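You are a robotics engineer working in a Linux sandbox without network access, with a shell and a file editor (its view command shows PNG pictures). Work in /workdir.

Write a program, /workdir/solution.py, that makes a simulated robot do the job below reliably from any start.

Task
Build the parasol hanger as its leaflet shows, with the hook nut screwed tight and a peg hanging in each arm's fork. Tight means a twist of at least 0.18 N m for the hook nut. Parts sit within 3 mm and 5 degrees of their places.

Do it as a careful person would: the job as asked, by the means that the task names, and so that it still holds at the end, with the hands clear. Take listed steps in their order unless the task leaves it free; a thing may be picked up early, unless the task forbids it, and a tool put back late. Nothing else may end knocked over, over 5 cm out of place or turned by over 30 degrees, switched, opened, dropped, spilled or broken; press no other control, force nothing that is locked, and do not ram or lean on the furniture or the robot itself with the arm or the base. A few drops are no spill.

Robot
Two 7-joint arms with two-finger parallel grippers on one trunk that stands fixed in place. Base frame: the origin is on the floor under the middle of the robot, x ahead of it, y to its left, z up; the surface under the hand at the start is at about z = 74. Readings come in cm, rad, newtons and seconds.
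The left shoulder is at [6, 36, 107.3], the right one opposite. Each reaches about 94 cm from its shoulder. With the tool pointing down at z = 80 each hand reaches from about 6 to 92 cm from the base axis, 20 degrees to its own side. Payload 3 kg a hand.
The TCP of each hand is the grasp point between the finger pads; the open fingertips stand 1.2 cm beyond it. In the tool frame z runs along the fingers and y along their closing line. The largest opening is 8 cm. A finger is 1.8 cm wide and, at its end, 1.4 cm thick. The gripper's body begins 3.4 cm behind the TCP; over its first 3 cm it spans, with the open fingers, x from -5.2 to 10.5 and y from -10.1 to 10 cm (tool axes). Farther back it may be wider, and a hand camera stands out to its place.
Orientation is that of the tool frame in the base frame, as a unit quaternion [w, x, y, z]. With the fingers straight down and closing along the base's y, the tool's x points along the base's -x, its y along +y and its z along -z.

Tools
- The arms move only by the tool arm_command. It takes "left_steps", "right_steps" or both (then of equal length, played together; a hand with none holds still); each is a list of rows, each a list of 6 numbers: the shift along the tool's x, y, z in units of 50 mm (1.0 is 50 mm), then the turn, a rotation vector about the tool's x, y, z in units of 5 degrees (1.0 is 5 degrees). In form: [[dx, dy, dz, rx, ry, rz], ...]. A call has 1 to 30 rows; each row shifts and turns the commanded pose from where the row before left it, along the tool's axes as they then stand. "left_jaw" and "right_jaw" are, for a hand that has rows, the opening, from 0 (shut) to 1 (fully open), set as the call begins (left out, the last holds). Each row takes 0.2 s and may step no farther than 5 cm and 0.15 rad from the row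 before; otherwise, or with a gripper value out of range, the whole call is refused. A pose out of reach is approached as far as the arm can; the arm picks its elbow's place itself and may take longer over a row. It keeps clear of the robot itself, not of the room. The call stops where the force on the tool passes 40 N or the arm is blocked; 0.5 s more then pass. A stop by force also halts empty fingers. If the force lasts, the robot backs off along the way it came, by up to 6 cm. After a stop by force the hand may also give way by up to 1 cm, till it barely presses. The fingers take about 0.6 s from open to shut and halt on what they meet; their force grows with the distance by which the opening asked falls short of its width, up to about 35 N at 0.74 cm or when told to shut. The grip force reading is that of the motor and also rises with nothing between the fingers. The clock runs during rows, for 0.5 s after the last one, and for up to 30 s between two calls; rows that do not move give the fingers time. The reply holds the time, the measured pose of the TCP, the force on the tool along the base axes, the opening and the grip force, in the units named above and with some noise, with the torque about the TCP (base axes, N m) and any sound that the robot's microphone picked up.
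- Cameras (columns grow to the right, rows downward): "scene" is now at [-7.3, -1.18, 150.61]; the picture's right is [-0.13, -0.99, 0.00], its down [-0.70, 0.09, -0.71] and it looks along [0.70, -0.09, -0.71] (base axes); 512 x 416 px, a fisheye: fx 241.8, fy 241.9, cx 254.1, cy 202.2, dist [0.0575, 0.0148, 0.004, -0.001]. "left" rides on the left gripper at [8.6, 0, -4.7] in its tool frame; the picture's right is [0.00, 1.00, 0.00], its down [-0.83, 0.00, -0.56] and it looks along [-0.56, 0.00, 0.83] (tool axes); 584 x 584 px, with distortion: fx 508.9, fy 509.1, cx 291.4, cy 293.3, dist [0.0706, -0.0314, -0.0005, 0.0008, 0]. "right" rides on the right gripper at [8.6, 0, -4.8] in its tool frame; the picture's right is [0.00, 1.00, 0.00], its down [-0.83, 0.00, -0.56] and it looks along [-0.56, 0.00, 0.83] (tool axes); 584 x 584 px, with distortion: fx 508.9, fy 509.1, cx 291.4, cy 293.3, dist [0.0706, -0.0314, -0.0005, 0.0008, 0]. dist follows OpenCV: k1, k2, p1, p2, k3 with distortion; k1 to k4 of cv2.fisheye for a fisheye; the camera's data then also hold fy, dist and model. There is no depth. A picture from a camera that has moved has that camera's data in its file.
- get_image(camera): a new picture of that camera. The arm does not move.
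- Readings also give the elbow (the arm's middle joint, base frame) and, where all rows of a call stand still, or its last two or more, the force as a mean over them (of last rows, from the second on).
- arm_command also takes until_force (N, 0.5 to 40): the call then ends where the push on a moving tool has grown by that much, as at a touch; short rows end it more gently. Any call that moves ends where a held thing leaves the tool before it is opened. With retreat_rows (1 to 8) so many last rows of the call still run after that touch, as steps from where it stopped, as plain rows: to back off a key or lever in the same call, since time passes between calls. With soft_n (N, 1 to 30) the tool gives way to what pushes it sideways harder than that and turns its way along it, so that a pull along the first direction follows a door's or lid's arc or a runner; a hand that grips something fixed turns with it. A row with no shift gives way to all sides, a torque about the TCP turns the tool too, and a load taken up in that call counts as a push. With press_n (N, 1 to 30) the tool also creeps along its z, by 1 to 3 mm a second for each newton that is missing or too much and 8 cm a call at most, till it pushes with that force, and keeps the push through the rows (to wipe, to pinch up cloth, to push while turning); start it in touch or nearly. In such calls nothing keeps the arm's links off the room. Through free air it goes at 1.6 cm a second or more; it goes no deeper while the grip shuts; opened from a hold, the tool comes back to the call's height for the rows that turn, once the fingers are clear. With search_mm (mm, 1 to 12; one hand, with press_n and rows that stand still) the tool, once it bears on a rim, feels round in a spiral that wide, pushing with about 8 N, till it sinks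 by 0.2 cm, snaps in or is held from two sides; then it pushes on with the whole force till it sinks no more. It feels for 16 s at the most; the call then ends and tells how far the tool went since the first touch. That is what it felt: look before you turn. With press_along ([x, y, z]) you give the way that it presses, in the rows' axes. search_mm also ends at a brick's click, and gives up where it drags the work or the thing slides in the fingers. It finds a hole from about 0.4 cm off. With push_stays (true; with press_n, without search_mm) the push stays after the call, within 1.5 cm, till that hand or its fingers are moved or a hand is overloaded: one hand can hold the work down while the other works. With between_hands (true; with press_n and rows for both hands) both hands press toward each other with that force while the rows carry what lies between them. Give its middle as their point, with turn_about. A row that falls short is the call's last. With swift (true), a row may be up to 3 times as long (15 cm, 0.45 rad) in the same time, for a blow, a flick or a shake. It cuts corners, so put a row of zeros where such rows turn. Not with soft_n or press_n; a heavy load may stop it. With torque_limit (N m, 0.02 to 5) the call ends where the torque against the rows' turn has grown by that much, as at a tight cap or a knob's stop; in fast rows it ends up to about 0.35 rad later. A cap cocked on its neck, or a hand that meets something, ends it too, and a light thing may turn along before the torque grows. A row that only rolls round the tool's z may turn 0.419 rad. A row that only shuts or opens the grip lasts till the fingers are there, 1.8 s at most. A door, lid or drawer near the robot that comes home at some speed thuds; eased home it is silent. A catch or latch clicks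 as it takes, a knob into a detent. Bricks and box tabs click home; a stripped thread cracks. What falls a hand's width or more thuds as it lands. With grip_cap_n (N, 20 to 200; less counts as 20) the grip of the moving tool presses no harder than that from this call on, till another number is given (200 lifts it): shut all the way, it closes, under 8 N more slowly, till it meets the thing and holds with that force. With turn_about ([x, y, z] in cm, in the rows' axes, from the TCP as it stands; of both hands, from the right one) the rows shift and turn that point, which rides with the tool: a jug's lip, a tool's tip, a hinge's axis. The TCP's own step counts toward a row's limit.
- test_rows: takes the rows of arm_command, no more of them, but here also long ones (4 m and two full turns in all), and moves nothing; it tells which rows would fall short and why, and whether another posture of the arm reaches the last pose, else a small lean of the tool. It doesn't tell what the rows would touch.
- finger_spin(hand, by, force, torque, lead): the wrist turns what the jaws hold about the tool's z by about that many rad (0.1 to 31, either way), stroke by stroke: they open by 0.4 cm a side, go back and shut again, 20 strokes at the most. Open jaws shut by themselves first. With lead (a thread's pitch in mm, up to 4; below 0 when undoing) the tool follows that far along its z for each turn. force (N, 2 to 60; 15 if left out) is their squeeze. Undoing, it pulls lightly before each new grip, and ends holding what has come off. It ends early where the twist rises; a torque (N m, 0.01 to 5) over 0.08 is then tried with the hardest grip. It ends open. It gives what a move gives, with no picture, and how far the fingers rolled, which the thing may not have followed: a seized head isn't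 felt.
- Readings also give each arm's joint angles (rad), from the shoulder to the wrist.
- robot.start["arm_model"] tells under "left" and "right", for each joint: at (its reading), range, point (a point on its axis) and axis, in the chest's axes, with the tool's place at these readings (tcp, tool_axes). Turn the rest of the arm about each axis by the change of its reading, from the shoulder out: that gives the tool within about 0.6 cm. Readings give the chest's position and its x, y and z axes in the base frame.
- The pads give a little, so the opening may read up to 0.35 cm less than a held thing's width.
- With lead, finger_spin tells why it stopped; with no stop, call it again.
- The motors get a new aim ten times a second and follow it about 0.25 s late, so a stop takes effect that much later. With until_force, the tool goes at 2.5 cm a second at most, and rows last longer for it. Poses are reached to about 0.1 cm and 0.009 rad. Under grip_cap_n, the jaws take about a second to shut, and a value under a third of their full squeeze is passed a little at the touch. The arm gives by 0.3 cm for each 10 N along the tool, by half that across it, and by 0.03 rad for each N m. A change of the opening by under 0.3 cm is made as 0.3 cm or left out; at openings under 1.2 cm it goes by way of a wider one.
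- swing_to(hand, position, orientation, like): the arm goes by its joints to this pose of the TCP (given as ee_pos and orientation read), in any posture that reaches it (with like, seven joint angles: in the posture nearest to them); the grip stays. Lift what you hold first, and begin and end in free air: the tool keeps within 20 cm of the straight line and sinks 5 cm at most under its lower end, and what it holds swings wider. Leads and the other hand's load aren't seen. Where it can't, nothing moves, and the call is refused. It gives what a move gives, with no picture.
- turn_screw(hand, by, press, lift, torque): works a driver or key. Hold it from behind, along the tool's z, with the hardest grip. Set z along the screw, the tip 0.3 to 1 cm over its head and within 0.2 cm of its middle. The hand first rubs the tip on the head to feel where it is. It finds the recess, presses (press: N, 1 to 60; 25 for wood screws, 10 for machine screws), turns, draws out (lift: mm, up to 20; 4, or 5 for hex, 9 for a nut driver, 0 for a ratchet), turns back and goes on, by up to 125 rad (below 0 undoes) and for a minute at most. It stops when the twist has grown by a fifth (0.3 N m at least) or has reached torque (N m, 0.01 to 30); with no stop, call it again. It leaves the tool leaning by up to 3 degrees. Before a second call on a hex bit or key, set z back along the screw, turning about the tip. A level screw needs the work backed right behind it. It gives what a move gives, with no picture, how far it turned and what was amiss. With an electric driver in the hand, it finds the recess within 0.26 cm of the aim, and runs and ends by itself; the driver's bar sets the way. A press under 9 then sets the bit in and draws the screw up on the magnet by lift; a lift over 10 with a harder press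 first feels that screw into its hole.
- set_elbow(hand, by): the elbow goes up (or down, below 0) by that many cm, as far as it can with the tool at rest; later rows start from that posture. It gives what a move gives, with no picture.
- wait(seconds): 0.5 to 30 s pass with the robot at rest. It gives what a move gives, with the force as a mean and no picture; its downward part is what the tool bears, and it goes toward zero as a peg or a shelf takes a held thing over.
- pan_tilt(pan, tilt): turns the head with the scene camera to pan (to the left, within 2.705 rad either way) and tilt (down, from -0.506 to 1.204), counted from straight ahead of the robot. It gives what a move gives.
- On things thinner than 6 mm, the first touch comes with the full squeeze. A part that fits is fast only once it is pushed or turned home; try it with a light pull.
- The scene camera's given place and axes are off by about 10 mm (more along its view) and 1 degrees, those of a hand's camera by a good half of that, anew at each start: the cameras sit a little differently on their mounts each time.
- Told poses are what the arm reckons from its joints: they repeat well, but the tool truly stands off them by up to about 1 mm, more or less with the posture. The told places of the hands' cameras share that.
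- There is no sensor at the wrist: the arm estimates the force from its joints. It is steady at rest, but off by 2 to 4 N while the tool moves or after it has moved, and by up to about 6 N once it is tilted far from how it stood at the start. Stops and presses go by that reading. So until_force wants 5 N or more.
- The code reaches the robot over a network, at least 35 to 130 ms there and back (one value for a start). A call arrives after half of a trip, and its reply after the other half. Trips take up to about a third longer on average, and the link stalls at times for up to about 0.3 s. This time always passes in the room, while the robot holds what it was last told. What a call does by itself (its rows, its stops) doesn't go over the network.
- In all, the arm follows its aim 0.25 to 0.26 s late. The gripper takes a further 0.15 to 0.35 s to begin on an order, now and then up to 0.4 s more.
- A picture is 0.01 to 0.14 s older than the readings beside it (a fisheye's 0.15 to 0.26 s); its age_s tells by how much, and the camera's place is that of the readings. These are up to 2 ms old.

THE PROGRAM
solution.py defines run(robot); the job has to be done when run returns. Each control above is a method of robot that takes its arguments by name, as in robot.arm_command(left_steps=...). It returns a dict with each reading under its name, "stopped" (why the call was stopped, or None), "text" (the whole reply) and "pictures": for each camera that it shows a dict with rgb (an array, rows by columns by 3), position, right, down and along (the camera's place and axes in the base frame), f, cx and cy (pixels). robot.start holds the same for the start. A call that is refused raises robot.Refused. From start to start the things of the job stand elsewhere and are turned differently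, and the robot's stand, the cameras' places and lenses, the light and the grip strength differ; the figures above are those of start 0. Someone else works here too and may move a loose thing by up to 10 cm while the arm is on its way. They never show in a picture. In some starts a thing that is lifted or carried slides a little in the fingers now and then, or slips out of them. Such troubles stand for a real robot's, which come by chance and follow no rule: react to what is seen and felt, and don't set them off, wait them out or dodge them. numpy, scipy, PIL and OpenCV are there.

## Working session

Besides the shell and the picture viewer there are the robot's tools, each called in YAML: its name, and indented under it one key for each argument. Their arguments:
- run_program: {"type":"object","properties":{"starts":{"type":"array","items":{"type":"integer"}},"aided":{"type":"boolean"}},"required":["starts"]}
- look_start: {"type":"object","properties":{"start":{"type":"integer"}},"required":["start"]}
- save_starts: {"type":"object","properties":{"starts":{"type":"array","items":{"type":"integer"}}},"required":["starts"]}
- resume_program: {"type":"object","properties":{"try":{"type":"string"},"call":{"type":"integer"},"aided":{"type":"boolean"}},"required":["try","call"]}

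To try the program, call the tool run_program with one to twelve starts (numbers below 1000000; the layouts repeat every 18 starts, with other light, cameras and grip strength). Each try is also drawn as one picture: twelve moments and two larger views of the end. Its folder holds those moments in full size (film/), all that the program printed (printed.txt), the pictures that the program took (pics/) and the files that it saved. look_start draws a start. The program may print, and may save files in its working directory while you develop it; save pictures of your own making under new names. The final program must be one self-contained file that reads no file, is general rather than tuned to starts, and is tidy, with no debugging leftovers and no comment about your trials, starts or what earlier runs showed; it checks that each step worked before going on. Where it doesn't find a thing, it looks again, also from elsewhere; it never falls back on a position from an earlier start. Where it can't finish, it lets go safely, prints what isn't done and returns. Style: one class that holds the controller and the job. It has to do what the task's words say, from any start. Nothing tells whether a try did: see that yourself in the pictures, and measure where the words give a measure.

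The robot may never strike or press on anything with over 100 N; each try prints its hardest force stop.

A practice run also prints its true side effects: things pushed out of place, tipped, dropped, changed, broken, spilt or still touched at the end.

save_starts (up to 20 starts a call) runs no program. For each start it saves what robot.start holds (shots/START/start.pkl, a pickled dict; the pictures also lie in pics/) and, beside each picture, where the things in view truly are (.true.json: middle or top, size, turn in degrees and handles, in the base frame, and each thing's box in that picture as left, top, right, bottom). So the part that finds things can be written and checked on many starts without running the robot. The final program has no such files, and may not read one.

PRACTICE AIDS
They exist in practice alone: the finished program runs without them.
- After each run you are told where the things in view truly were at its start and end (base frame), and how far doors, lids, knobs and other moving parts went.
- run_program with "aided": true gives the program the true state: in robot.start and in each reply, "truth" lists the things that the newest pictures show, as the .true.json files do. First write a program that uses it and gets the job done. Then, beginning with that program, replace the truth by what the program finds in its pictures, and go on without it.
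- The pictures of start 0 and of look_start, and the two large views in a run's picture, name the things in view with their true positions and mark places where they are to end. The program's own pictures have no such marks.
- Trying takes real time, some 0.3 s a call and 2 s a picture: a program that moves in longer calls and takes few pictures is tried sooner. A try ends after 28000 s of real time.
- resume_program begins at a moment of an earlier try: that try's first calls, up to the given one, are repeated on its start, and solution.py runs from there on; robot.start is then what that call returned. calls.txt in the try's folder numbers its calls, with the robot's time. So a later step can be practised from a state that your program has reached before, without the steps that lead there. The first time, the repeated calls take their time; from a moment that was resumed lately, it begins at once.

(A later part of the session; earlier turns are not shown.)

View /workdir/v/sc0.png

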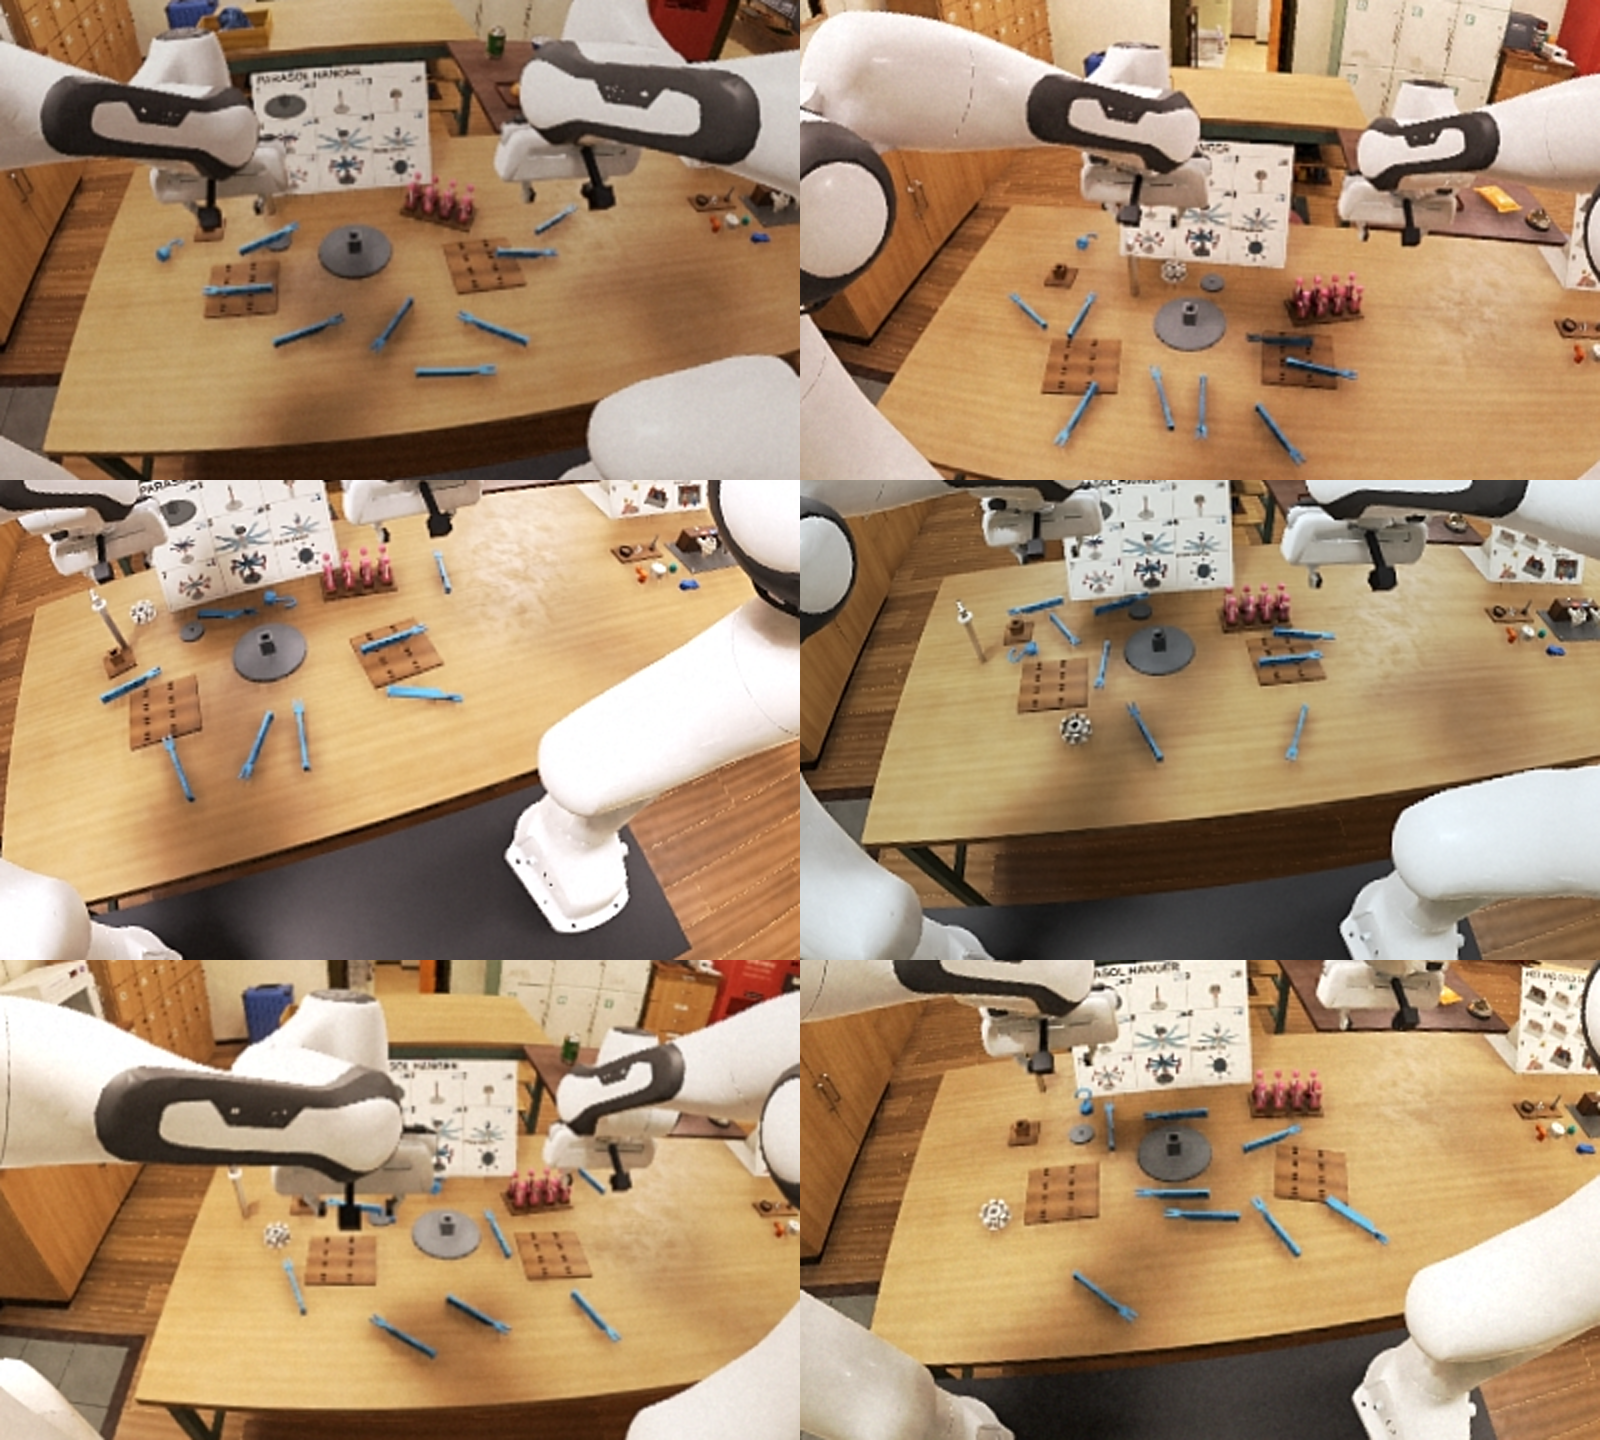

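View /workdir/v/sc1.png

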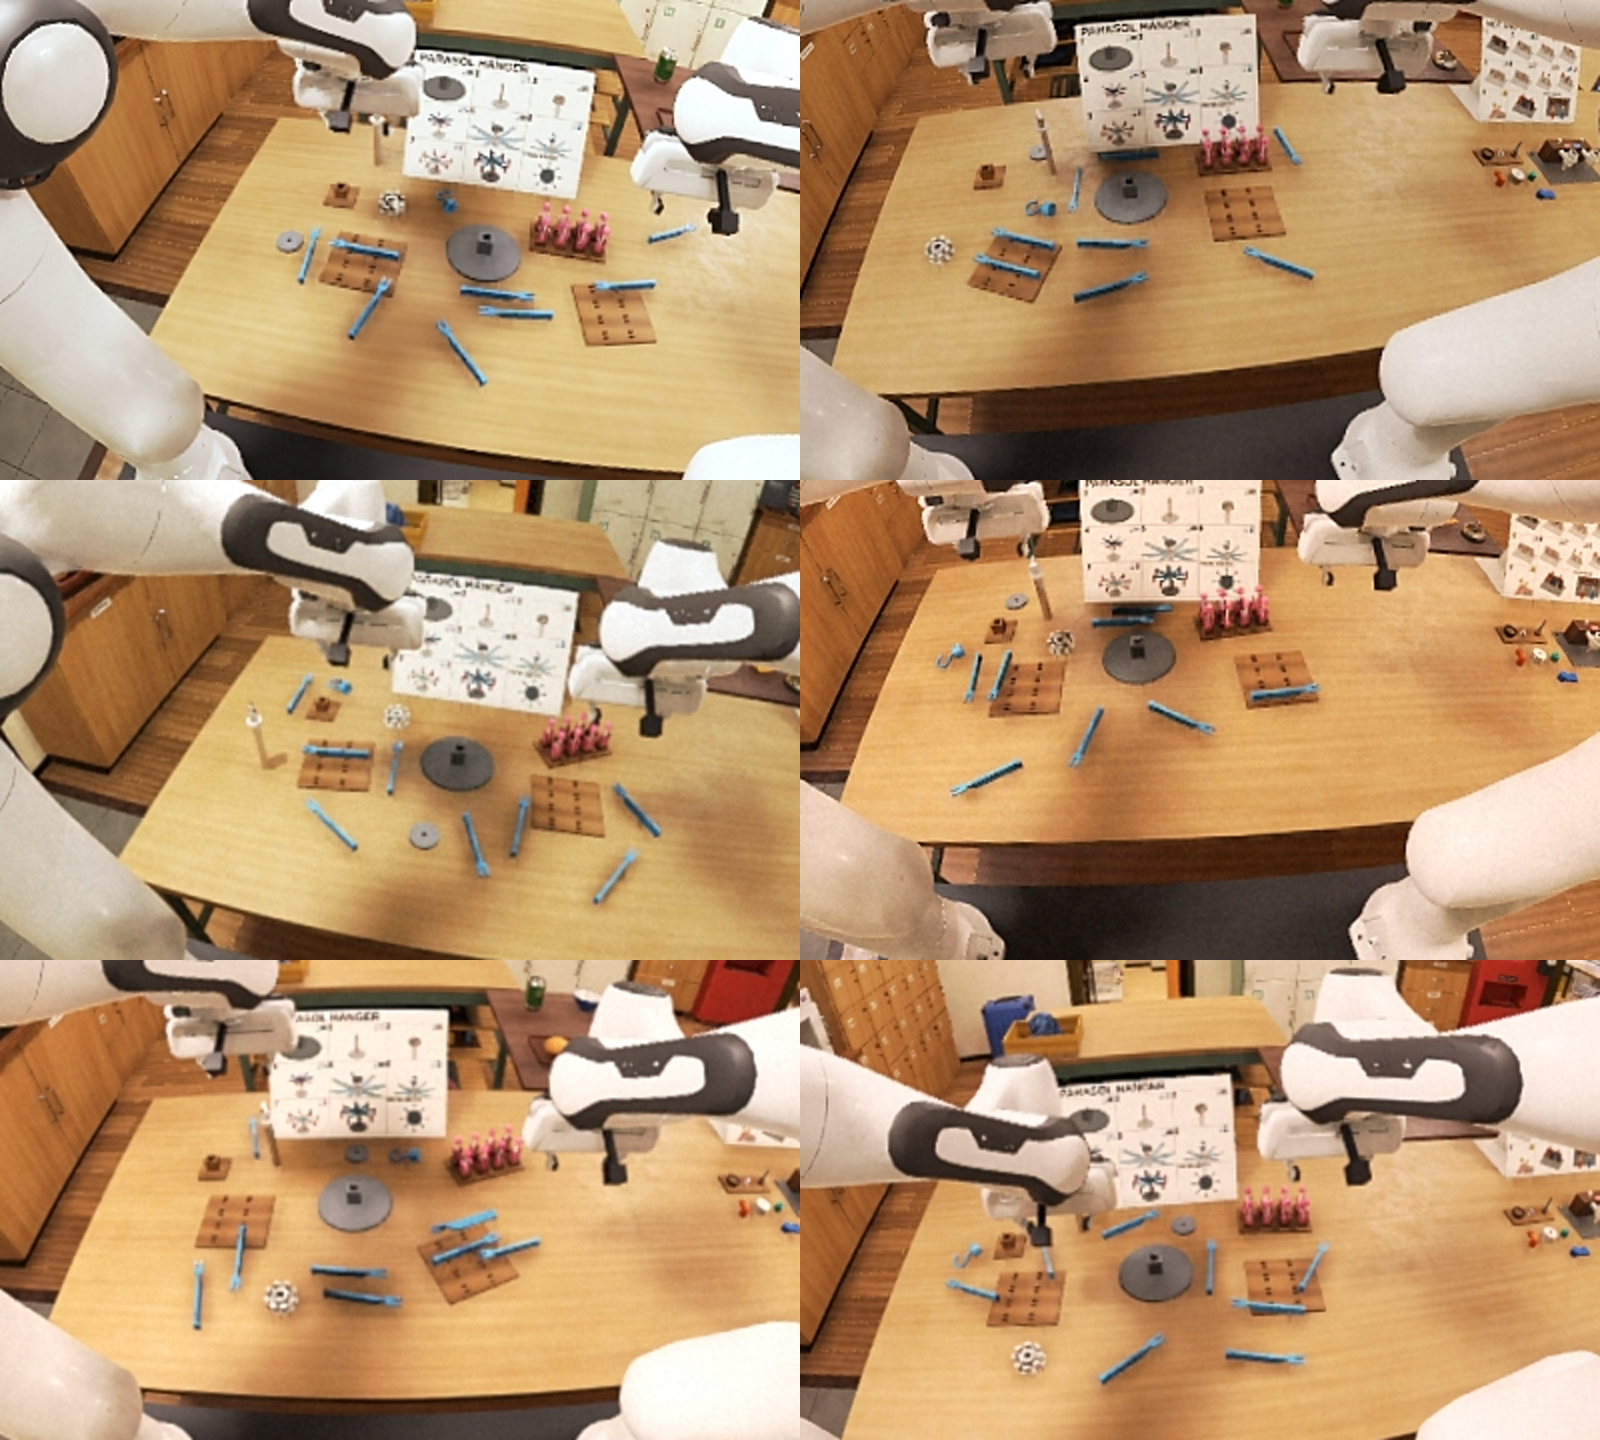

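View /workdir/v/sc2.png

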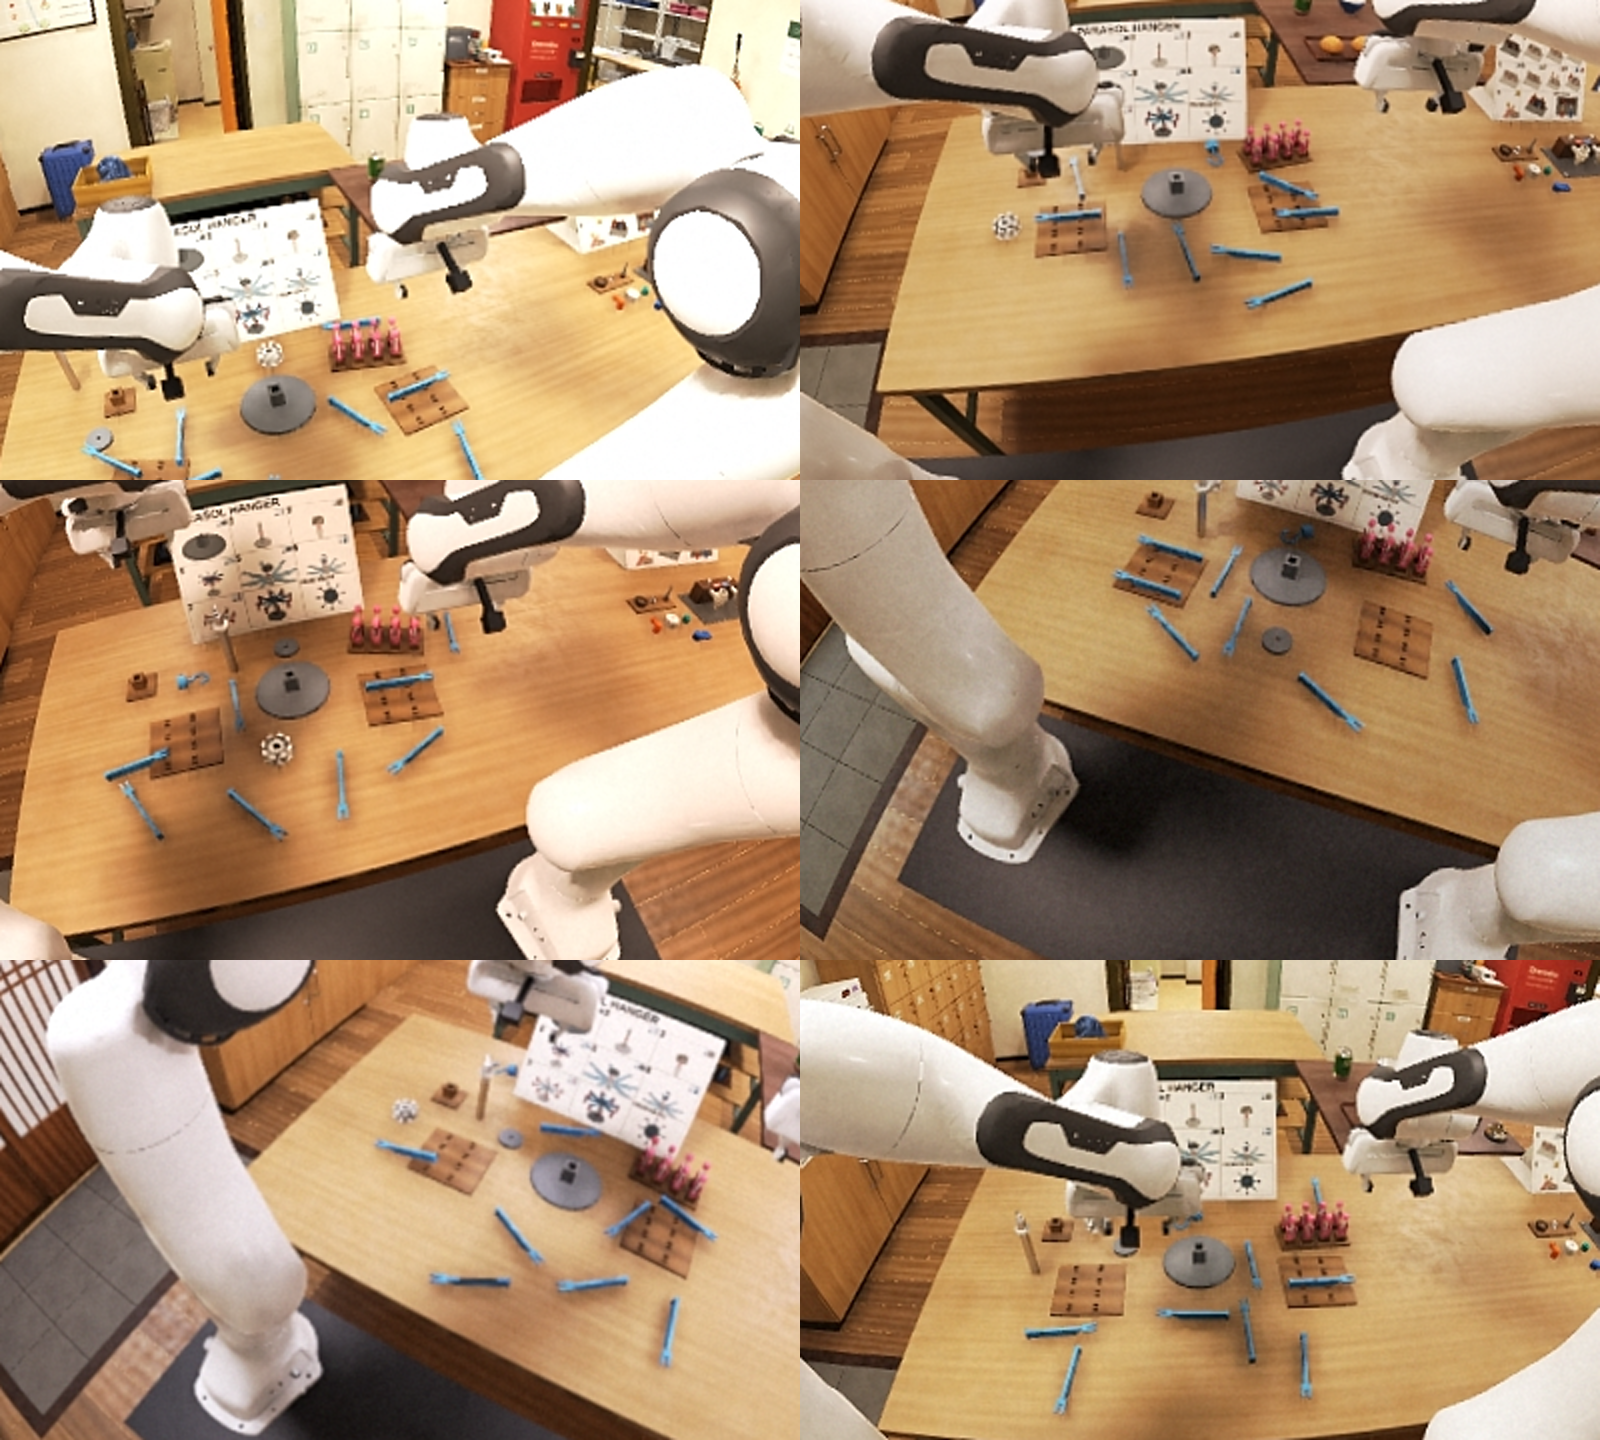

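```bash
cd /workdir; python3 -c "
import json,pickle
for i in range(18):
    T={}
    for c in ['scene','left','right']:
        for t in json.load(open(f'shots/{i}/pics/000_{c}.true.json'))['things']:
            T[(t['name'],tuple(t['centre']))]=t
    d=pickle.load(open(f'shots/{i}/start.pkl','rb'))
    print('---',i,d['left_ee_pos'],d['right_ee_pos'],d['chest position'],d['head pan, tilt'])
    npeg=0
    for k in sorted(T):
        t=T[k]
        if t['name']=='hanging peg':
            npeg+=1
            if npeg>1: continue
        print('  ',t['name'][-8:],t['centre'],t['size'] if i<1 or 'hook' in t['name'] else '',t['yaw'],t['tilt'],t['foot_top_z'],{a:b for a,b in t.items() if a not in ('name','centre','size','yaw','tilt','foot_top_z','box')} or '')
"
```

```text
--- 0 [50.27, 15.38, 102.64] [40.98, -32.19, 108.69] [-0.01, -0.0, 107.31] [-0.129, 0.787]
   ging peg [71.3, -29.1, 78.6] [2.1, 1.5, 7.6] -119.0 0 [74.8, 82.4] 
   ing disc [71.0, 12.8, 74.4] [5.8, 5.8, 0.9] -88.0 0 [74.0, 74.9] 
   asol arm [33.6, -19.1, 75.1] [14.2, 1.6, 2.2] -98.0 0 [74.0, 76.2] 
   asol arm [41.7, -27.9, 75.1] [14.2, 1.6, 2.2] 56.0 0 [74.0, 76.2] 
   asol arm [45.0, -9.4, 75.1] [14.2, 1.6, 2.2] 142.0 0 [74.0, 76.2] 
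   asol arm [45.7, 6.3, 75.1] [14.2, 1.6, 2.2] -73.0 0 [74.0, 76.2] 
   asol arm [56.5, 20.6, 75.9] [14.2, 1.6, 2.2] 89.0 0 [74.8, 77.0] 
   asol arm [69.3, -51.9, 75.1] [14.2, 1.6, 2.2] -62.0 0 [74.0, 76.2] 
   asol arm [70.1, 14.5, 76.2] [14.2, 1.6, 2.2] -73.0 9 [74.0, 78.3] 
   asol hub [91.7, 27.9, 75.2] [5.9, 5.9, 2.4] 66.0 0 [74.0, 76.4] 
   sol post [81.0, 14.7, 83.1] [3.2, 3.2, 18.2] 162.0 0 [74.0, 92.2] 
--- 1 [57.55, 16.91, 107.4] [63.91, -25.16, 103.03] [-0.01, 0.0, 107.33] [0.127, 0.665]
   ging peg [70.0, -13.4, 78.6]  -75.0 0 [74.8, 82.4] 
   ing disc [79.6, 7.3, 74.4]  -29.0 0 [74.0, 74.9] 
   asol arm [39.0, 28.3, 75.4]  166.0 6 [73.5, 77.2] 
   asol arm [44.0, 5.9, 75.1]  -175.0 0 [74.0, 76.2] 
   asol arm [45.5, 13.6, 75.1]  23.0 0 [74.0, 76.2] 
   asol arm [54.7, -16.8, 75.9]  -102.0 0 [74.8, 77.0] 
   asol arm [61.8, -8.3, 75.9]  94.0 0 [74.8, 77.0] 
   asol arm [63.8, 48.2, 75.1]  56.0 0 [74.0, 76.2] 
   asol arm [64.3, 34.8, 75.3]  -5.0 5 [73.6, 77.1] 
   asol hub [81.8, 16.9, 75.2]  -166.0 0 [74.0, 76.4] 
   sol post [73.3, 24.8, 83.1]  79.0 0 [74.0, 92.2] 
--- 2 [65.96, 22.04, 100.17] [49.0, -25.37, 105.75] [-0.01, -0.0, 107.27] [-0.321, 1.004]
   ging peg [72.1, -28.2, 78.6]  -97.0 0 [74.8, 82.4] 
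   ing disc [73.4, 16.9, 74.4]  -179.0 0 [74.0, 74.9] 
   asol arm [38.7, -1.3, 75.1]  -7.0 0 [74.0, 76.2] 
   asol arm [38.8, 7.1, 75.1]  150.0 0 [74.0, 76.2] 
   asol arm [39.0, 22.2, 75.1]  13.0 0 [74.0, 76.2] 
   asol arm [40.3, -25.5, 74.7]  -114.0 90 [73.7, 75.7] 
   asol arm [54.1, -24.0, 75.9]  -84.0 0 [74.8, 77.0] 
   asol arm [62.1, 31.2, 75.1]  -79.0 0 [74.0, 76.2] 
   asol arm [75.8, 8.5, 74.7]  -113.0 90 [73.7, 75.7] 
   asol hub [84.2, 28.6, 75.2]  -103.0 0 [74.0, 76.4] 
   sol post [74.3, 32.9, 83.9]  103.0 0 [74.8, 93.0] 
--- 3 [67.37, 14.49, 104.15] [45.58, -30.42, 109.98] [-0.01, 0.02, 107.3] [-0.126, 0.901]
   ging peg [77.0, -25.6, 78.6]  -89.0 0 [74.8, 82.4] 
   ing disc [85.1, -0.5, 74.4]  -133.0 0 [74.0, 74.9] 
   asol arm [48.0, 0.7, 75.1]  20.0 0 [74.0, 76.2] 
   asol arm [62.9, -32.1, 75.9]  -89.0 0 [74.8, 77.0] 
   asol arm [66.6, 8.5, 75.1]  172.0 0 [74.0, 76.2] 
   asol arm [70.4, -37.3, 75.9]  -105.0 0 [74.8, 77.0] 
   asol arm [79.7, 17.6, 75.1]  -150.0 0 [74.0, 76.2] 
   asol arm [88.0, 3.9, 75.1]  -74.0 0 [74.0, 76.2] 
   asol arm [90.3, 25.8, 75.1]  105.0 0 [74.0, 76.2] 
   asol hub [50.3, 14.2, 75.2]  -150.0 0 [74.0, 76.4] 
   sol post [73.6, 37.1, 83.1]  -153.0 0 [74.0, 92.2] 
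--- 4 [40.9, 3.88, 109.45] [57.54, -37.4, 100.56] [0.0, -0.02, 107.3] [0.0, 0.719]
   ging peg [79.0, -32.5, 78.6]  -82.0 0 [74.8, 82.4] 
   ing disc [76.8, 1.0, 74.4]  -95.0 0 [74.0, 74.9] 
   asol arm [43.1, -2.9, 75.1]  54.0 0 [74.0, 76.2] 
   asol arm [47.4, -17.7, 75.1]  -131.0 0 [74.0, 76.2] 
   asol arm [55.7, 18.8, 75.1]  21.0 0 [74.0, 76.2] 
   asol arm [70.0, -25.7, 75.1]  10.0 0 [74.0, 76.2] 
   asol arm [79.8, 7.4, 75.4]  70.0 8 [73.3, 77.6] 
   asol arm [82.0, -3.0, 75.1]  -8.0 0 [74.0, 76.2] 
   asol arm [90.8, -54.9, 75.1]  22.0 0 [74.0, 76.2] 
   asol hub [70.5, 24.7, 75.2]  -114.0 0 [74.0, 76.4] 
   sol post [77.9, 33.7, 83.1]  132.0 0 [74.0, 92.2] 
--- 5 [54.39, 13.6, 105.24] [54.89, -37.07, 108.44] [-0.01, -0.01, 107.31] [-0.131, 0.944]
   ging peg [70.6, -37.3, 78.6]  -94.0 0 [74.8, 82.4] 
   ing disc [69.6, 16.0, 74.4]  -137.0 0 [74.0, 74.9] 
   asol arm [28.9, 11.2, 75.1]  -134.0 0 [74.0, 76.2] 
   asol arm [38.9, -37.3, 75.1]  -137.0 90 [74.0, 76.1] 
   asol arm [39.5, -20.8, 75.1]  24.0 0 [74.0, 76.2] 
   asol arm [43.7, -7.5, 75.1]  81.0 0 [74.0, 76.2] 
   asol arm [49.5, -2.6, 75.1]  84.0 0 [74.0, 76.2] 
   asol arm [70.6, 9.3, 75.1]  2.0 0 [74.0, 76.2] 
   asol arm [71.8, -5.5, 75.1]  90.0 0 [74.0, 76.2] 
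   asol hub [49.0, 33.0, 75.2]  171.0 0 [74.0, 76.4] 
   sol post [86.9, 26.3, 83.1]  -11.0 0 [74.0, 92.2] 
--- 6 [56.73, 20.03, 105.33] [44.7, -30.33, 107.21] [0.01, 0.0, 107.3] [0.211, 0.831]
   ging peg [65.0, -28.5, 78.6]  -92.0 0 [74.8, 82.4] 
   ing disc [56.0, 36.8, 74.4]  -10.0 0 [74.0, 74.9] 
   asol arm [36.1, -1.7, 75.1]  41.0 0 [74.0, 76.2] 
   asol arm [42.3, 16.0, 75.1]  -17.0 0 [74.0, 76.2] 
   asol arm [45.9, -11.1, 75.1]  98.0 0 [74.0, 76.2] 
   asol arm [52.9, 31.2, 75.1]  3.0 0 [74.0, 76.2] 
   asol arm [55.4, 20.2, 75.9]  87.0 0 [74.8, 77.0] 
   asol arm [56.0, -33.6, 75.9]  104.0 0 [74.8, 77.0] 
   asol arm [74.7, -48.7, 75.1]  -64.0 0 [74.0, 76.2] 
   asol hub [71.0, 17.4, 75.2]  -40.0 0 [74.0, 76.4] 
   sol post [85.5, 23.8, 83.1]  62.0 0 [74.0, 92.2] 
--- 7 [62.71, 20.15, 109.49] [50.73, -35.5, 110.39] [-0.0, -0.01, 107.28] [-0.134, 0.876]
   ging peg [72.7, -21.1, 78.6]  -89.0 0 [74.8, 82.4] 
   ing disc [84.2, 22.6, 74.4]  -66.0 0 [74.0, 74.9] 
   asol arm [42.2, 5.8, 75.1]  -77.0 0 [74.0, 76.2] 
   asol arm [44.0, -26.3, 75.1]  59.0 0 [74.0, 76.2] 
   asol arm [48.6, 26.3, 75.9]  68.0 0 [74.8, 77.0] 
   asol arm [52.5, 5.2, 75.1]  -100.0 0 [74.0, 76.2] 
   asol arm [55.3, 23.6, 75.9]  68.0 0 [74.8, 77.0] 
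   asol arm [68.5, 13.0, 75.1]  176.0 0 [74.0, 76.2] 
   asol arm [77.6, -37.1, 75.1]  -172.0 0 [74.0, 76.2] 
   asol hub [55.2, 42.2, 75.2]  6.0 0 [74.0, 76.4] 
   sol post [76.4, 18.7, 83.1]  -77.0 0 [74.0, 92.2] 
--- 8 [53.96, 18.35, 107.06] [51.8, -23.82, 103.85] [-0.01, 0.0, 107.31] [0.19, 0.744]
   ging peg [70.9, -20.2, 78.6]  -64.0 0 [74.8, 82.4] 
   ing disc [45.9, 5.2, 74.4]  -56.0 0 [74.0, 74.9] 
   asol arm [44.4, 22.8, 75.1]  55.0 0 [74.0, 76.2] 
   asol arm [44.9, -4.4, 75.1]  -161.0 0 [74.0, 76.2] 
   asol arm [51.2, -12.6, 75.1]  -8.0 0 [74.0, 76.2] 
   asol arm [58.9, -37.3, 75.1]  36.0 0 [74.0, 76.2] 
   asol arm [61.6, 14.0, 75.1]  4.0 0 [74.0, 76.2] 
   asol arm [62.1, 27.0, 75.9]  98.0 0 [74.8, 77.0] 
   asol arm [81.3, 41.8, 75.1]  -2.0 0 [74.0, 76.2] 
   asol hub [77.2, 16.4, 75.2]  -68.0 0 [74.0, 76.4] 
   sol post [56.5, 41.2, 83.1]  116.0 0 [74.0, 92.2] 
--- 9 [61.26, 27.66, 106.47] [53.31, -31.01, 103.85] [-0.0, 0.01, 107.3] [-0.054, 0.934]
   ging peg [72.4, -9.5, 78.6]  -80.0 0 [74.8, 82.4] 
   ing disc [88.0, 37.7, 74.4]  -145.0 0 [74.0, 74.9] 
   asol arm [36.2, 34.0, 75.1]  118.0 0 [74.0, 76.2] 
   asol arm [44.4, 15.5, 75.1]  162.0 0 [74.0, 76.2] 
   asol arm [52.8, -23.5, 75.9]  -85.0 0 [74.8, 77.0] 
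   asol arm [60.6, 35.5, 75.9]  176.0 0 [74.8, 77.0] 
   asol arm [61.4, 42.2, 75.1]  -176.0 0 [74.0, 76.2] 
   asol arm [76.6, 9.8, 75.1]  -92.0 0 [74.0, 76.2] 
   asol arm [80.4, 5.4, 75.1]  -94.0 0 [74.0, 76.2] 
   asol hub [70.9, 23.6, 75.2]  33.0 0 [74.0, 76.4] 
   sol post [80.7, 28.2, 83.1]  -111.0 0 [74.0, 92.2] 
--- 10 [58.91, 22.9, 109.29] [44.0, -30.25, 102.01] [-0.02, -0.01, 107.29] [-0.017, 0.843]
   ging peg [68.2, -17.9, 78.6]  -71.0 0 [74.8, 82.4] 
   ing disc [76.2, 6.1, 74.4]  83.0 0 [74.0, 74.9] 
   asol arm [37.2, 3.8, 75.1]  -100.0 0 [74.0, 76.2] 
   asol arm [37.6, 34.6, 75.1]  10.0 0 [74.0, 76.2] 
   asol arm [42.9, 6.4, 75.1]  -96.0 0 [74.0, 76.2] 
   asol arm [45.5, 27.8, 75.4]  -178.0 8 [73.4, 77.5] 
   asol arm [47.2, -24.3, 75.9]  111.0 6 [74.0, 77.7] 
   asol arm [47.4, -15.9, 75.9]  -67.0 0 [74.8, 77.0] 
   asol arm [82.2, 31.5, 75.1]  15.0 0 [74.0, 76.2] 
   asol hub [37.3, 18.5, 75.2]  -90.0 0 [74.0, 76.4] 
   sol post [73.0, 24.6, 83.1]  -42.0 0 [74.0, 92.2] 
--- 11 [49.8, 15.4, 100.47] [45.67, -24.84, 110.55] [0.01, -0.0, 107.31] [-0.101, 0.714]
   ging peg [71.0, -33.3, 78.6]  -95.0 0 [74.8, 82.4] 
   ing disc [74.4, -6.1, 74.4]  -6.0 0 [74.0, 74.9] 
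   asol arm [40.0, 6.2, 75.1]  -55.0 0 [74.0, 76.2] 
   asol arm [48.0, -20.0, 75.9]  76.0 0 [74.8, 77.0] 
   asol arm [57.3, -32.1, 75.9]  -37.0 0 [74.8, 77.0] 
   asol arm [58.4, 40.6, 75.4]  67.0 6 [73.5, 77.3] 
   asol arm [60.8, -10.6, 75.1]  -10.0 0 [74.0, 76.2] 
   asol arm [67.2, 25.1, 75.4]  18.0 8 [73.4, 77.5] 
   asol arm [75.4, 6.0, 75.1]  -65.0 0 [74.0, 76.2] 
   asol hub [41.4, 25.8, 75.2]  -109.0 0 [74.0, 76.4] 
   sol post [75.6, 17.5, 83.1]  82.0 0 [74.0, 92.2] 
--- 12 [48.18, 5.77, 101.08] [49.67, -35.35, 105.78] [0.01, -0.01, 107.33] [-0.382, 0.557]
   ging peg [64.6, -37.1, 78.6]  -102.0 0 [74.8, 82.4] 
   ing disc [62.8, 29.0, 74.4]  150.0 0 [74.0, 74.9] 
   asol arm [35.2, -38.9, 75.1]  -9.0 0 [74.0, 76.2] 
   asol arm [37.1, -1.0, 75.1]  -27.0 0 [74.0, 76.2] 
   asol arm [46.0, 12.1, 75.9]  105.0 7 [74.0, 77.9] 
   asol arm [53.4, -37.6, 75.9]  -85.0 0 [74.8, 77.0] 
   asol arm [55.3, 25.8, 75.9]  52.0 0 [74.8, 77.0] 
   asol arm [58.3, 11.6, 75.4]  -6.0 6 [73.5, 77.3] 
   asol arm [78.3, -31.4, 75.1]  82.0 0 [74.0, 76.2] 
   asol hub [75.1, -10.5, 75.2]  -89.0 0 [74.0, 76.4] 
   sol post [79.4, 35.1, 83.1]  -17.0 0 [74.0, 92.2] 
--- 13 [50.23, 10.6, 103.58] [49.02, -43.07, 110.52] [0.01, 0.01, 107.29] [-0.148, 0.871]
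   ging peg [77.6, -28.6, 78.6]  -80.0 0 [74.8, 82.4] 
   ing disc [91.5, 24.0, 74.4]  -138.0 0 [74.0, 74.9] 
   asol arm [40.4, -24.5, 75.1]  105.0 0 [74.0, 76.2] 
   asol arm [52.2, 3.6, 75.1]  -176.0 0 [74.0, 76.2] 
   asol arm [53.2, -8.7, 75.1]  9.0 0 [74.0, 76.2] 
   asol arm [59.4, -35.7, 75.9]  89.0 0 [74.8, 77.0] 
   asol arm [65.3, 15.1, 75.9]  90.0 0 [74.8, 77.0] 
   asol arm [67.7, -33.8, 75.9]  -132.0 0 [74.8, 77.0] 
   asol arm [78.7, 13.3, 75.1]  10.0 0 [74.0, 76.2] 
   asol hub [65.3, 28.8, 75.2]  5.0 0 [74.0, 76.4] 
   sol post [81.2, 3.1, 83.1]  -178.0 0 [74.0, 92.2] 
--- 14 [66.99, 16.71, 109.15] [44.13, -31.71, 100.85] [0.01, 0.02, 107.31] [-0.288, 0.916]
   ging peg [65.5, -32.2, 78.6]  -108.0 0 [74.8, 82.4] 
   ing disc [73.9, -4.6, 74.4]  -9.0 0 [74.0, 74.9] 
   asol arm [33.3, 7.1, 75.1]  -144.0 0 [74.0, 76.2] 
   asol arm [35.1, -8.6, 75.1]  170.0 0 [74.0, 76.2] 
   asol arm [38.4, -23.6, 75.1]  119.0 0 [74.0, 76.2] 
   asol arm [39.6, 28.4, 75.1]  29.0 0 [74.0, 76.2] 
   asol arm [49.4, 29.0, 75.8]  -86.0 5 [74.0, 77.5] 
   asol arm [55.1, -25.7, 75.9]  -95.0 0 [74.8, 77.0] 
   asol arm [58.9, 8.0, 75.1]  -177.0 0 [74.0, 76.2] 
   asol hub [46.0, 1.3, 75.2]  -1.0 0 [74.0, 76.4] 
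   sol post [70.4, 7.7, 83.1]  153.0 0 [74.0, 92.2] 
--- 15 [60.83, 23.01, 107.3] [54.67, -24.55, 100.5] [-0.0, 0.02, 107.3] [0.346, 1.138]
   ging peg [71.8, -8.1, 78.6]  -85.0 0 [74.8, 82.4] 
   ing disc [44.2, 4.3, 74.4]  -83.0 0 [74.0, 74.9] 
   asol arm [34.4, -7.7, 75.1]  -119.0 0 [74.0, 76.2] 
   asol arm [38.9, 22.9, 75.1]  58.0 0 [74.0, 76.2] 
   asol arm [43.9, 11.8, 75.1]  179.0 0 [74.0, 76.2] 
   asol arm [46.3, -32.5, 75.1]  -161.0 0 [74.0, 76.2] 
   asol arm [47.5, 31.4, 75.9]  86.0 0 [74.8, 77.0] 
   asol arm [57.2, 18.1, 75.1]  -5.0 0 [74.0, 76.2] 
   asol arm [58.2, 30.7, 75.9]  86.0 0 [74.8, 77.0] 
   asol hub [84.2, 30.5, 75.2]  -42.0 0 [74.0, 76.4] 
   sol post [65.9, 26.5, 83.1]  -136.0 0 [74.0, 92.2] 
--- 16 [58.91, 20.08, 110.42] [55.47, -27.38, 108.91] [0.0, -0.0, 107.31] [0.555, 0.904]
   ging peg [75.9, -21.0, 78.6]  -94.0 0 [74.8, 82.4] 
   ing disc [71.1, 21.0, 74.4]  -94.0 0 [74.0, 74.9] 
   asol arm [33.4, 13.6, 75.1]  118.0 0 [74.0, 76.2] 
   asol arm [43.9, -6.5, 75.1]  126.0 0 [74.0, 76.2] 
   asol arm [46.6, 9.7, 75.1]  -122.0 0 [74.0, 76.2] 
   asol arm [54.4, 38.9, 75.6]  93.0 11 [73.1, 78.1] 
   asol arm [61.2, -8.7, 75.9]  154.0 0 [74.8, 77.1] 
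   asol arm [68.6, -21.1, 75.9]  -109.0 0 [74.8, 77.0] 
   asol arm [80.5, 9.6, 75.1]  -68.0 0 [74.0, 76.2] 
   asol hub [66.0, 45.5, 75.2]  7.0 0 [74.0, 76.4] 
   sol post [73.7, 30.1, 83.1]  -20.0 0 [74.0, 92.2] 
--- 17 [48.02, 6.84, 101.3] [56.38, -37.86, 102.21] [-0.01, -0.01, 107.31] [-0.021, 0.695]
   ging peg [70.7, -25.1, 78.6]  -87.0 0 [74.8, 82.4] 
   ing disc [71.1, 12.5, 74.4]  -85.0 0 [74.0, 74.9] 
   asol arm [36.0, 20.8, 75.1]  173.0 0 [74.0, 76.2] 
   asol arm [37.6, -22.1, 75.1]  171.0 0 [74.0, 76.2] 
   asol arm [46.6, -12.5, 75.1]  1.0 0 [74.0, 76.2] 
   asol arm [46.9, 23.7, 75.1]  -85.0 0 [74.0, 76.2] 
   asol arm [50.6, -2.1, 75.1]  88.0 0 [74.0, 76.2] 
   asol arm [57.1, -29.6, 75.9]  -91.0 0 [74.8, 77.0] 
   asol arm [87.2, -36.1, 75.1]  -5.0 0 [74.0, 76.2] 
   asol hub [79.3, 19.9, 75.2]  -96.0 0 [74.0, 76.4] 
   sol post [63.5, 32.2, 83.1]  176.0 0 [74.0, 92.2] 
```

```bash
mkdir -p /workdir/dev; cd /workdir; cat > dev/base.py <<'EOF'
import numpy as np, cv2, pickle
from scipy.spatial.transform import Rotation as Rot

def rz(a): return Rot.from_rotvec([0,0,a]).as_matrix()
def ry(a): return Rot.from_rotvec([0,a,0]).as_matrix()
def rx(a): return Rot.from_rotvec([a,0,0]).as_matrix()
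DOWN=np.diag([-1.,1,-1])
D=np.radians
CAM_P=np.array([8.6,0,-4.75]); CAM_R=np.array([[0,1,0],[-.8273,0,-.5618],[-.5618,0,.8273]]).T
class B:
    def __init__(s,robot):
        s.r=robot; s.last=robot.start; s.n=0
    def pose(s,h):
        q=s.last[h+'_orientation']
        return np.array(s.last[h+'_ee_pos'],float),Rot.from_quat([q[1],q[2],q[3],q[0]]).as_matrix()
    def rows(s,p0,R0,p1,R1,step=3.,turn=.12):
        rv=Rot.from_matrix(R0.T@R1).as_rotvec()
        n=max(1,int(np.ceil(max(np.linalg.norm(p1-p0)/step,np.linalg.norm(rv)/turn))))
        out=[];R=R0
        for i in range(n):
            out.append(list(R.T@(p1-p0)/n/5)+list(np.degrees(rv/n)/5))
            R=R@Rot.from_rotvec(rv/n).as_matrix()
        return out
    def move(s,h,p,R,step=3.,turn=.12,jaw=None,**kw):
        p0,R0=s.pose(h)
        rows=s.rows(p0,R0,np.array(p,float),R,step,turn)
        for i in range(0,len(rows),30):
            a={h+'_steps':rows[i:i+30]}
            if jaw is not None: a[h+'_jaw']=jaw
            s.last=s.r.arm_command(**a,**kw)
            if s.last['stopped']: print('stopped',s.last['stopped']);break
        p1,R1=s.pose(h)
        print(h,'move',np.round(p,2),'err',np.round(p1-p,2),np.round(np.degrees(Rot.from_matrix(R1@R.T).as_rotvec()),2),'F',s.last[h+'_force'],'w',s.last[h+'_gripper_width'],'t',s.last['t'])
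        return s.last
    def look(s,h,target,dist,yaw,elev):
        """camera looks at target from dist; heading yaw, looking down by elev"""
        al=np.array([np.cos(yaw)*np.cos(elev),np.sin(yaw)*np.cos(elev),-np.sin(elev)])
        right=np.array([-np.sin(yaw),np.cos(yaw),0]); down=np.cross(al,right)
        R=np.column_stack([right,down,al])@CAM_R.T
        p=np.array(target)-al*dist-R@CAM_P
        s.move(h,p,R)
    def pic(s,cam,name):
        r=s.r.get_image(camera=cam)
        pc=r['pictures'][cam]
        pickle.dump({'pic':pc,'truth':r.get('truth'),'pose':s.pose(cam) if cam!='scene' else None},open(name+'.pkl','wb'))
        cv2.imwrite('my_'+name+'.png',pc['rgb'][...,::-1])
        return r
EOF
cat dev/base.py > solution.py; cat >> solution.py <<'EOF'
def run(robot):
    b=B(robot)
    r=b.move('right',[45,-25,112],DOWN)
    print(r['text']); print(r.keys()); print(r['pictures'].keys())
    b.move('left',[45,35,112],DOWN)
    r=b.pic('scene','s0'); print(r['text']); print(r.keys())
    b.look('right',[92,-5,85],42,0,D(35)); b.pic('right','leaf0')
    b.look('right',[92,-5,85],32,0,D(35)); b.pic('right','leaf1')
    print(b.last['text'])
EOF
```

```text
(no output)
```

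run_program:
  starts: [0]
  aided: true

```text
start 0: the program ran to its end; ended at 8 s after 7 calls; force stops 0; side effects: none; picture: runs/002_start0/film.png
truly, at the start (base frame, cm): parasol post middle [81.0, 14.7, 83.1], turned 162.0 degrees; parasol hub middle [91.7, 27.9, 75.2], turned 66.0 degrees; locking disc middle [71.0, 12.8, 74.4], turned -88.0 degrees; parasol arm middle [45.0, -9.4, 75.1], turned 142.0 degrees; hanging peg middle [77.4, -18.1, 78.6], turned -119.0 degrees; parasol arm middle [56.5, 20.6, 75.9], turned 89.0 degrees; hanging peg middle [75.3, -21.7, 78.6], turned -119.0 degrees; parasol arm middle [70.1, 14.5, 76.2], turned -73.0 degrees; hanging peg middle [73.3, -25.4, 78.6], turned -119.0 degrees; parasol arm middle [45.7, 6.3, 75.1], turned -73.0 degrees; hanging peg middle [71.3, -29.1, 78.6], turned -119.0 degrees; parasol arm middle [33.6, -19.1, 75.1], turned -98.0 degrees; hanging peg middle [81.2, -20.2, 78.6], turned -119.0 degrees; parasol arm middle [69.3, -51.9, 75.1], turned -62.0 degrees; hanging peg middle [79.2, -23.9, 78.6], turned -119.0 degrees; parasol arm middle [41.7, -27.9, 75.1], turned 56.0 degrees
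truly, at the end (base frame, cm): parasol post middle [81.0, 14.7, 83.1], turned 162.0 degrees; parasol hub middle [91.7, 27.9, 75.2], turned 66.0 degrees; locking disc middle [71.0, 12.8, 74.4], turned -88.0 degrees; parasol arm middle [45.0, -9.4, 75.1], turned 142.0 degrees; hanging peg middle [77.4, -18.1, 78.6], turned -119.0 degrees; parasol arm middle [56.5, 20.6, 75.9], turned 89.0 degrees; parasol arm middle [70.1, 14.5, 76.2], turned -73.0 degrees; parasol arm middle [45.7, 6.3, 75.1], turned -73.0 degrees; parasol arm middle [33.6, -19.1, 75.1], turned -98.0 degrees; hanging peg middle [81.2, -20.2, 78.6], turned -119.0 degrees; parasol arm middle [69.3, -51.9, 75.1], turned -62.0 degrees; parasol arm middle [41.7, -27.9, 75.1], turned 56.0 degrees; parasol arm middle [59.3, -40.8, 75.5], turned -92.0 degrees; hook nut middle [71.6, 38.1, 75.1], turned 64.0 degrees; parasol leaflet middle [96.6, -3.9, 87.3], turned -90.0 degrees; parasol foot middle [66.0, -4.0, 76.5], turned -90.0 degrees
w 7.99 t 1.2
t: 1.2
left_ee_pos: [50.27, 15.37, 102.65]
left_orientation: [0.0, 0.0, 1.0, 0.0]
left_force: [0.1, 0.8, 0.2]
left_ft_torque: [-0.12, 0.12, -0.04]
left_gripper_width: 7.99
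left_gripper_force: 0.1
left_joint angles: [0.34, -0.124, 0.093, 2.334, 0.014, 0.93, 0.424]
left_elbow: [9.72, 33.88, 139.71]
right_ee_pos: [45.01, -24.96, 112.01]
right_orientation: [-0.001, 0.0, 1.0, -0.002]
right_force: [-0.7, -1.9, 0.2]
right_ft_torque: [-0.15, 0.01, 0.1]
right_gripper_width: 7.99
right_gripper_force: 0.0
right_joint angles: [0.065, -0.478, 0.187, 2.417, 0.089, 1.199, 0.199]
right_elbow: [-1.4, -34.89, 139.08]
right joints allow a turn about the tool's z of: [2.793, -4.887]
chest position: [-0.02, -0.01, 107.31]
chest axes: [[1.0, 0.0, 0.0], [0.0, 1.0, 0.0001], [0.0, -0.0001, 1.0]]
head pan, tilt: [-0.129, 0.787]
dict_keys(['stopped', 'text', 't', 'left_ee_pos', 'left_orientation', 'left_force', 'left_ft_torque', 'left_gripper_width', 'left_gripper_force', 'left_joint angles', 'left_elbow', 'right_ee_pos', 'right_orientation', 'right_force', 'right_ft_torque', 'right_gripper_width', 'right_gripper_force', 'right_joint angles', 'right_elbow', "right joints allow a turn about the tool's z of", 'chest position', 'chest axes', 'head pan, tilt', 'truth', 'pictures'])
dict_keys([])
left move [ 45  35 112] err [0.01 0.01 0.  ] [-0.11  0.   -0.11] F [0.1, 0.5, -0.8] w 7.99 t 3.5
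taken
dict_keys(['stopped', 'text', 'taken', 'truth', 'pictures'])
right move [ 67.32  -5.   107.71] err [-0.    0.05 -0.02] [ 0.02  0.43 -0.11] F [-0.9, -0.4, 0.3] w 7.99 t 6.5
right move [ 75.51  -5.   101.97] err [ 0.05 -0.02  0.09] [ 0.   -0.05  0.  ] F [-0.3, -0.2, 1.1] w 7.99 t 8.1
t: 8.1
left_ee_pos: [44.94, 35.0, 112.03]
left_orientation: [0.0, 0.0, 1.0, 0.0]
left_force: [-2.1, -0.6, -0.5]
left_ft_torque: [0.19, -0.12, -0.06]
left_gripper_width: 7.99
left_gripper_force: 0.0
left_joint angles: [0.173, -0.527, -0.127, 2.459, -0.07, 1.206, 0.086]
left_elbow: [-2.49, 38.5, 138.69]
right_ee_pos: [75.56, -5.02, 102.06]
right_orientation: [0.181, 0.0, 0.983, 0.0]
right_force: [-0.3, -0.2, 1.1]
right_ft_torque: [-0.06, 0.13, -0.06]
right_gripper_width: 7.99
right_gripper_force: 0.0
right_joint angles: [0.202, 0.572, 0.298, 1.51, -0.442, 0.789, 0.696]
right_elbow: [28.82, -28.8, 129.59]
right joints allow a turn about the tool's z of: [1.92, -4.538]
chest position: [-0.04, -0.0, 107.31]
chest axes: [[1.0, 0.0, 0.0003], [0.0, 1.0, 0.0], [-0.0003, 0.0, 1.0]]
head pan, tilt: [-0.129, 0.787]
```

```bash
cd /workdir; ls -R runs/002_start0; cat runs/002_start0/calls.txt; python3 -c "
import cv2
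for n in ['leaf0','leaf1']:
    im=cv2.imread(f'runs/002_start0/my_{n}.png')[::-1,::-1]
    cv2.imwrite(f'v/{n}.png',cv2.resize(im,None,fx=2,fy=2,interpolation=cv2.INTER_CUBIC))
"
```

```text
runs/002_start0:
calls.txt
film
film.png
leaf0.pkl
leaf1.pkl
my_leaf0.png
my_leaf1.png
my_s0.png
pics
printed.txt
s0.pkl
solution.py

runs/002_start0/film:
00_0s.png
01_0s.png
02_0s.png
03_4s.png
04_4s.png
05_4s.png
06_4s.png
07_4s.png
08_4s.png
09_8s.png
10_8s.png
11_8s.png

runs/002_start0/pics:
000_left.json
000_left.png
000_right.json
000_right.png
000_scene.json
000_scene.png
003_scene.json
003_scene.png
005_right.json
005_right.png
007_right.json
007_right.png
1 1.2 s arm_command
2 3.5 s arm_command
3 3.6 s get_image
4 6.5 s arm_command
5 6.7 s get_image
6 8.1 s arm_command
7 8.3 s get_image
```

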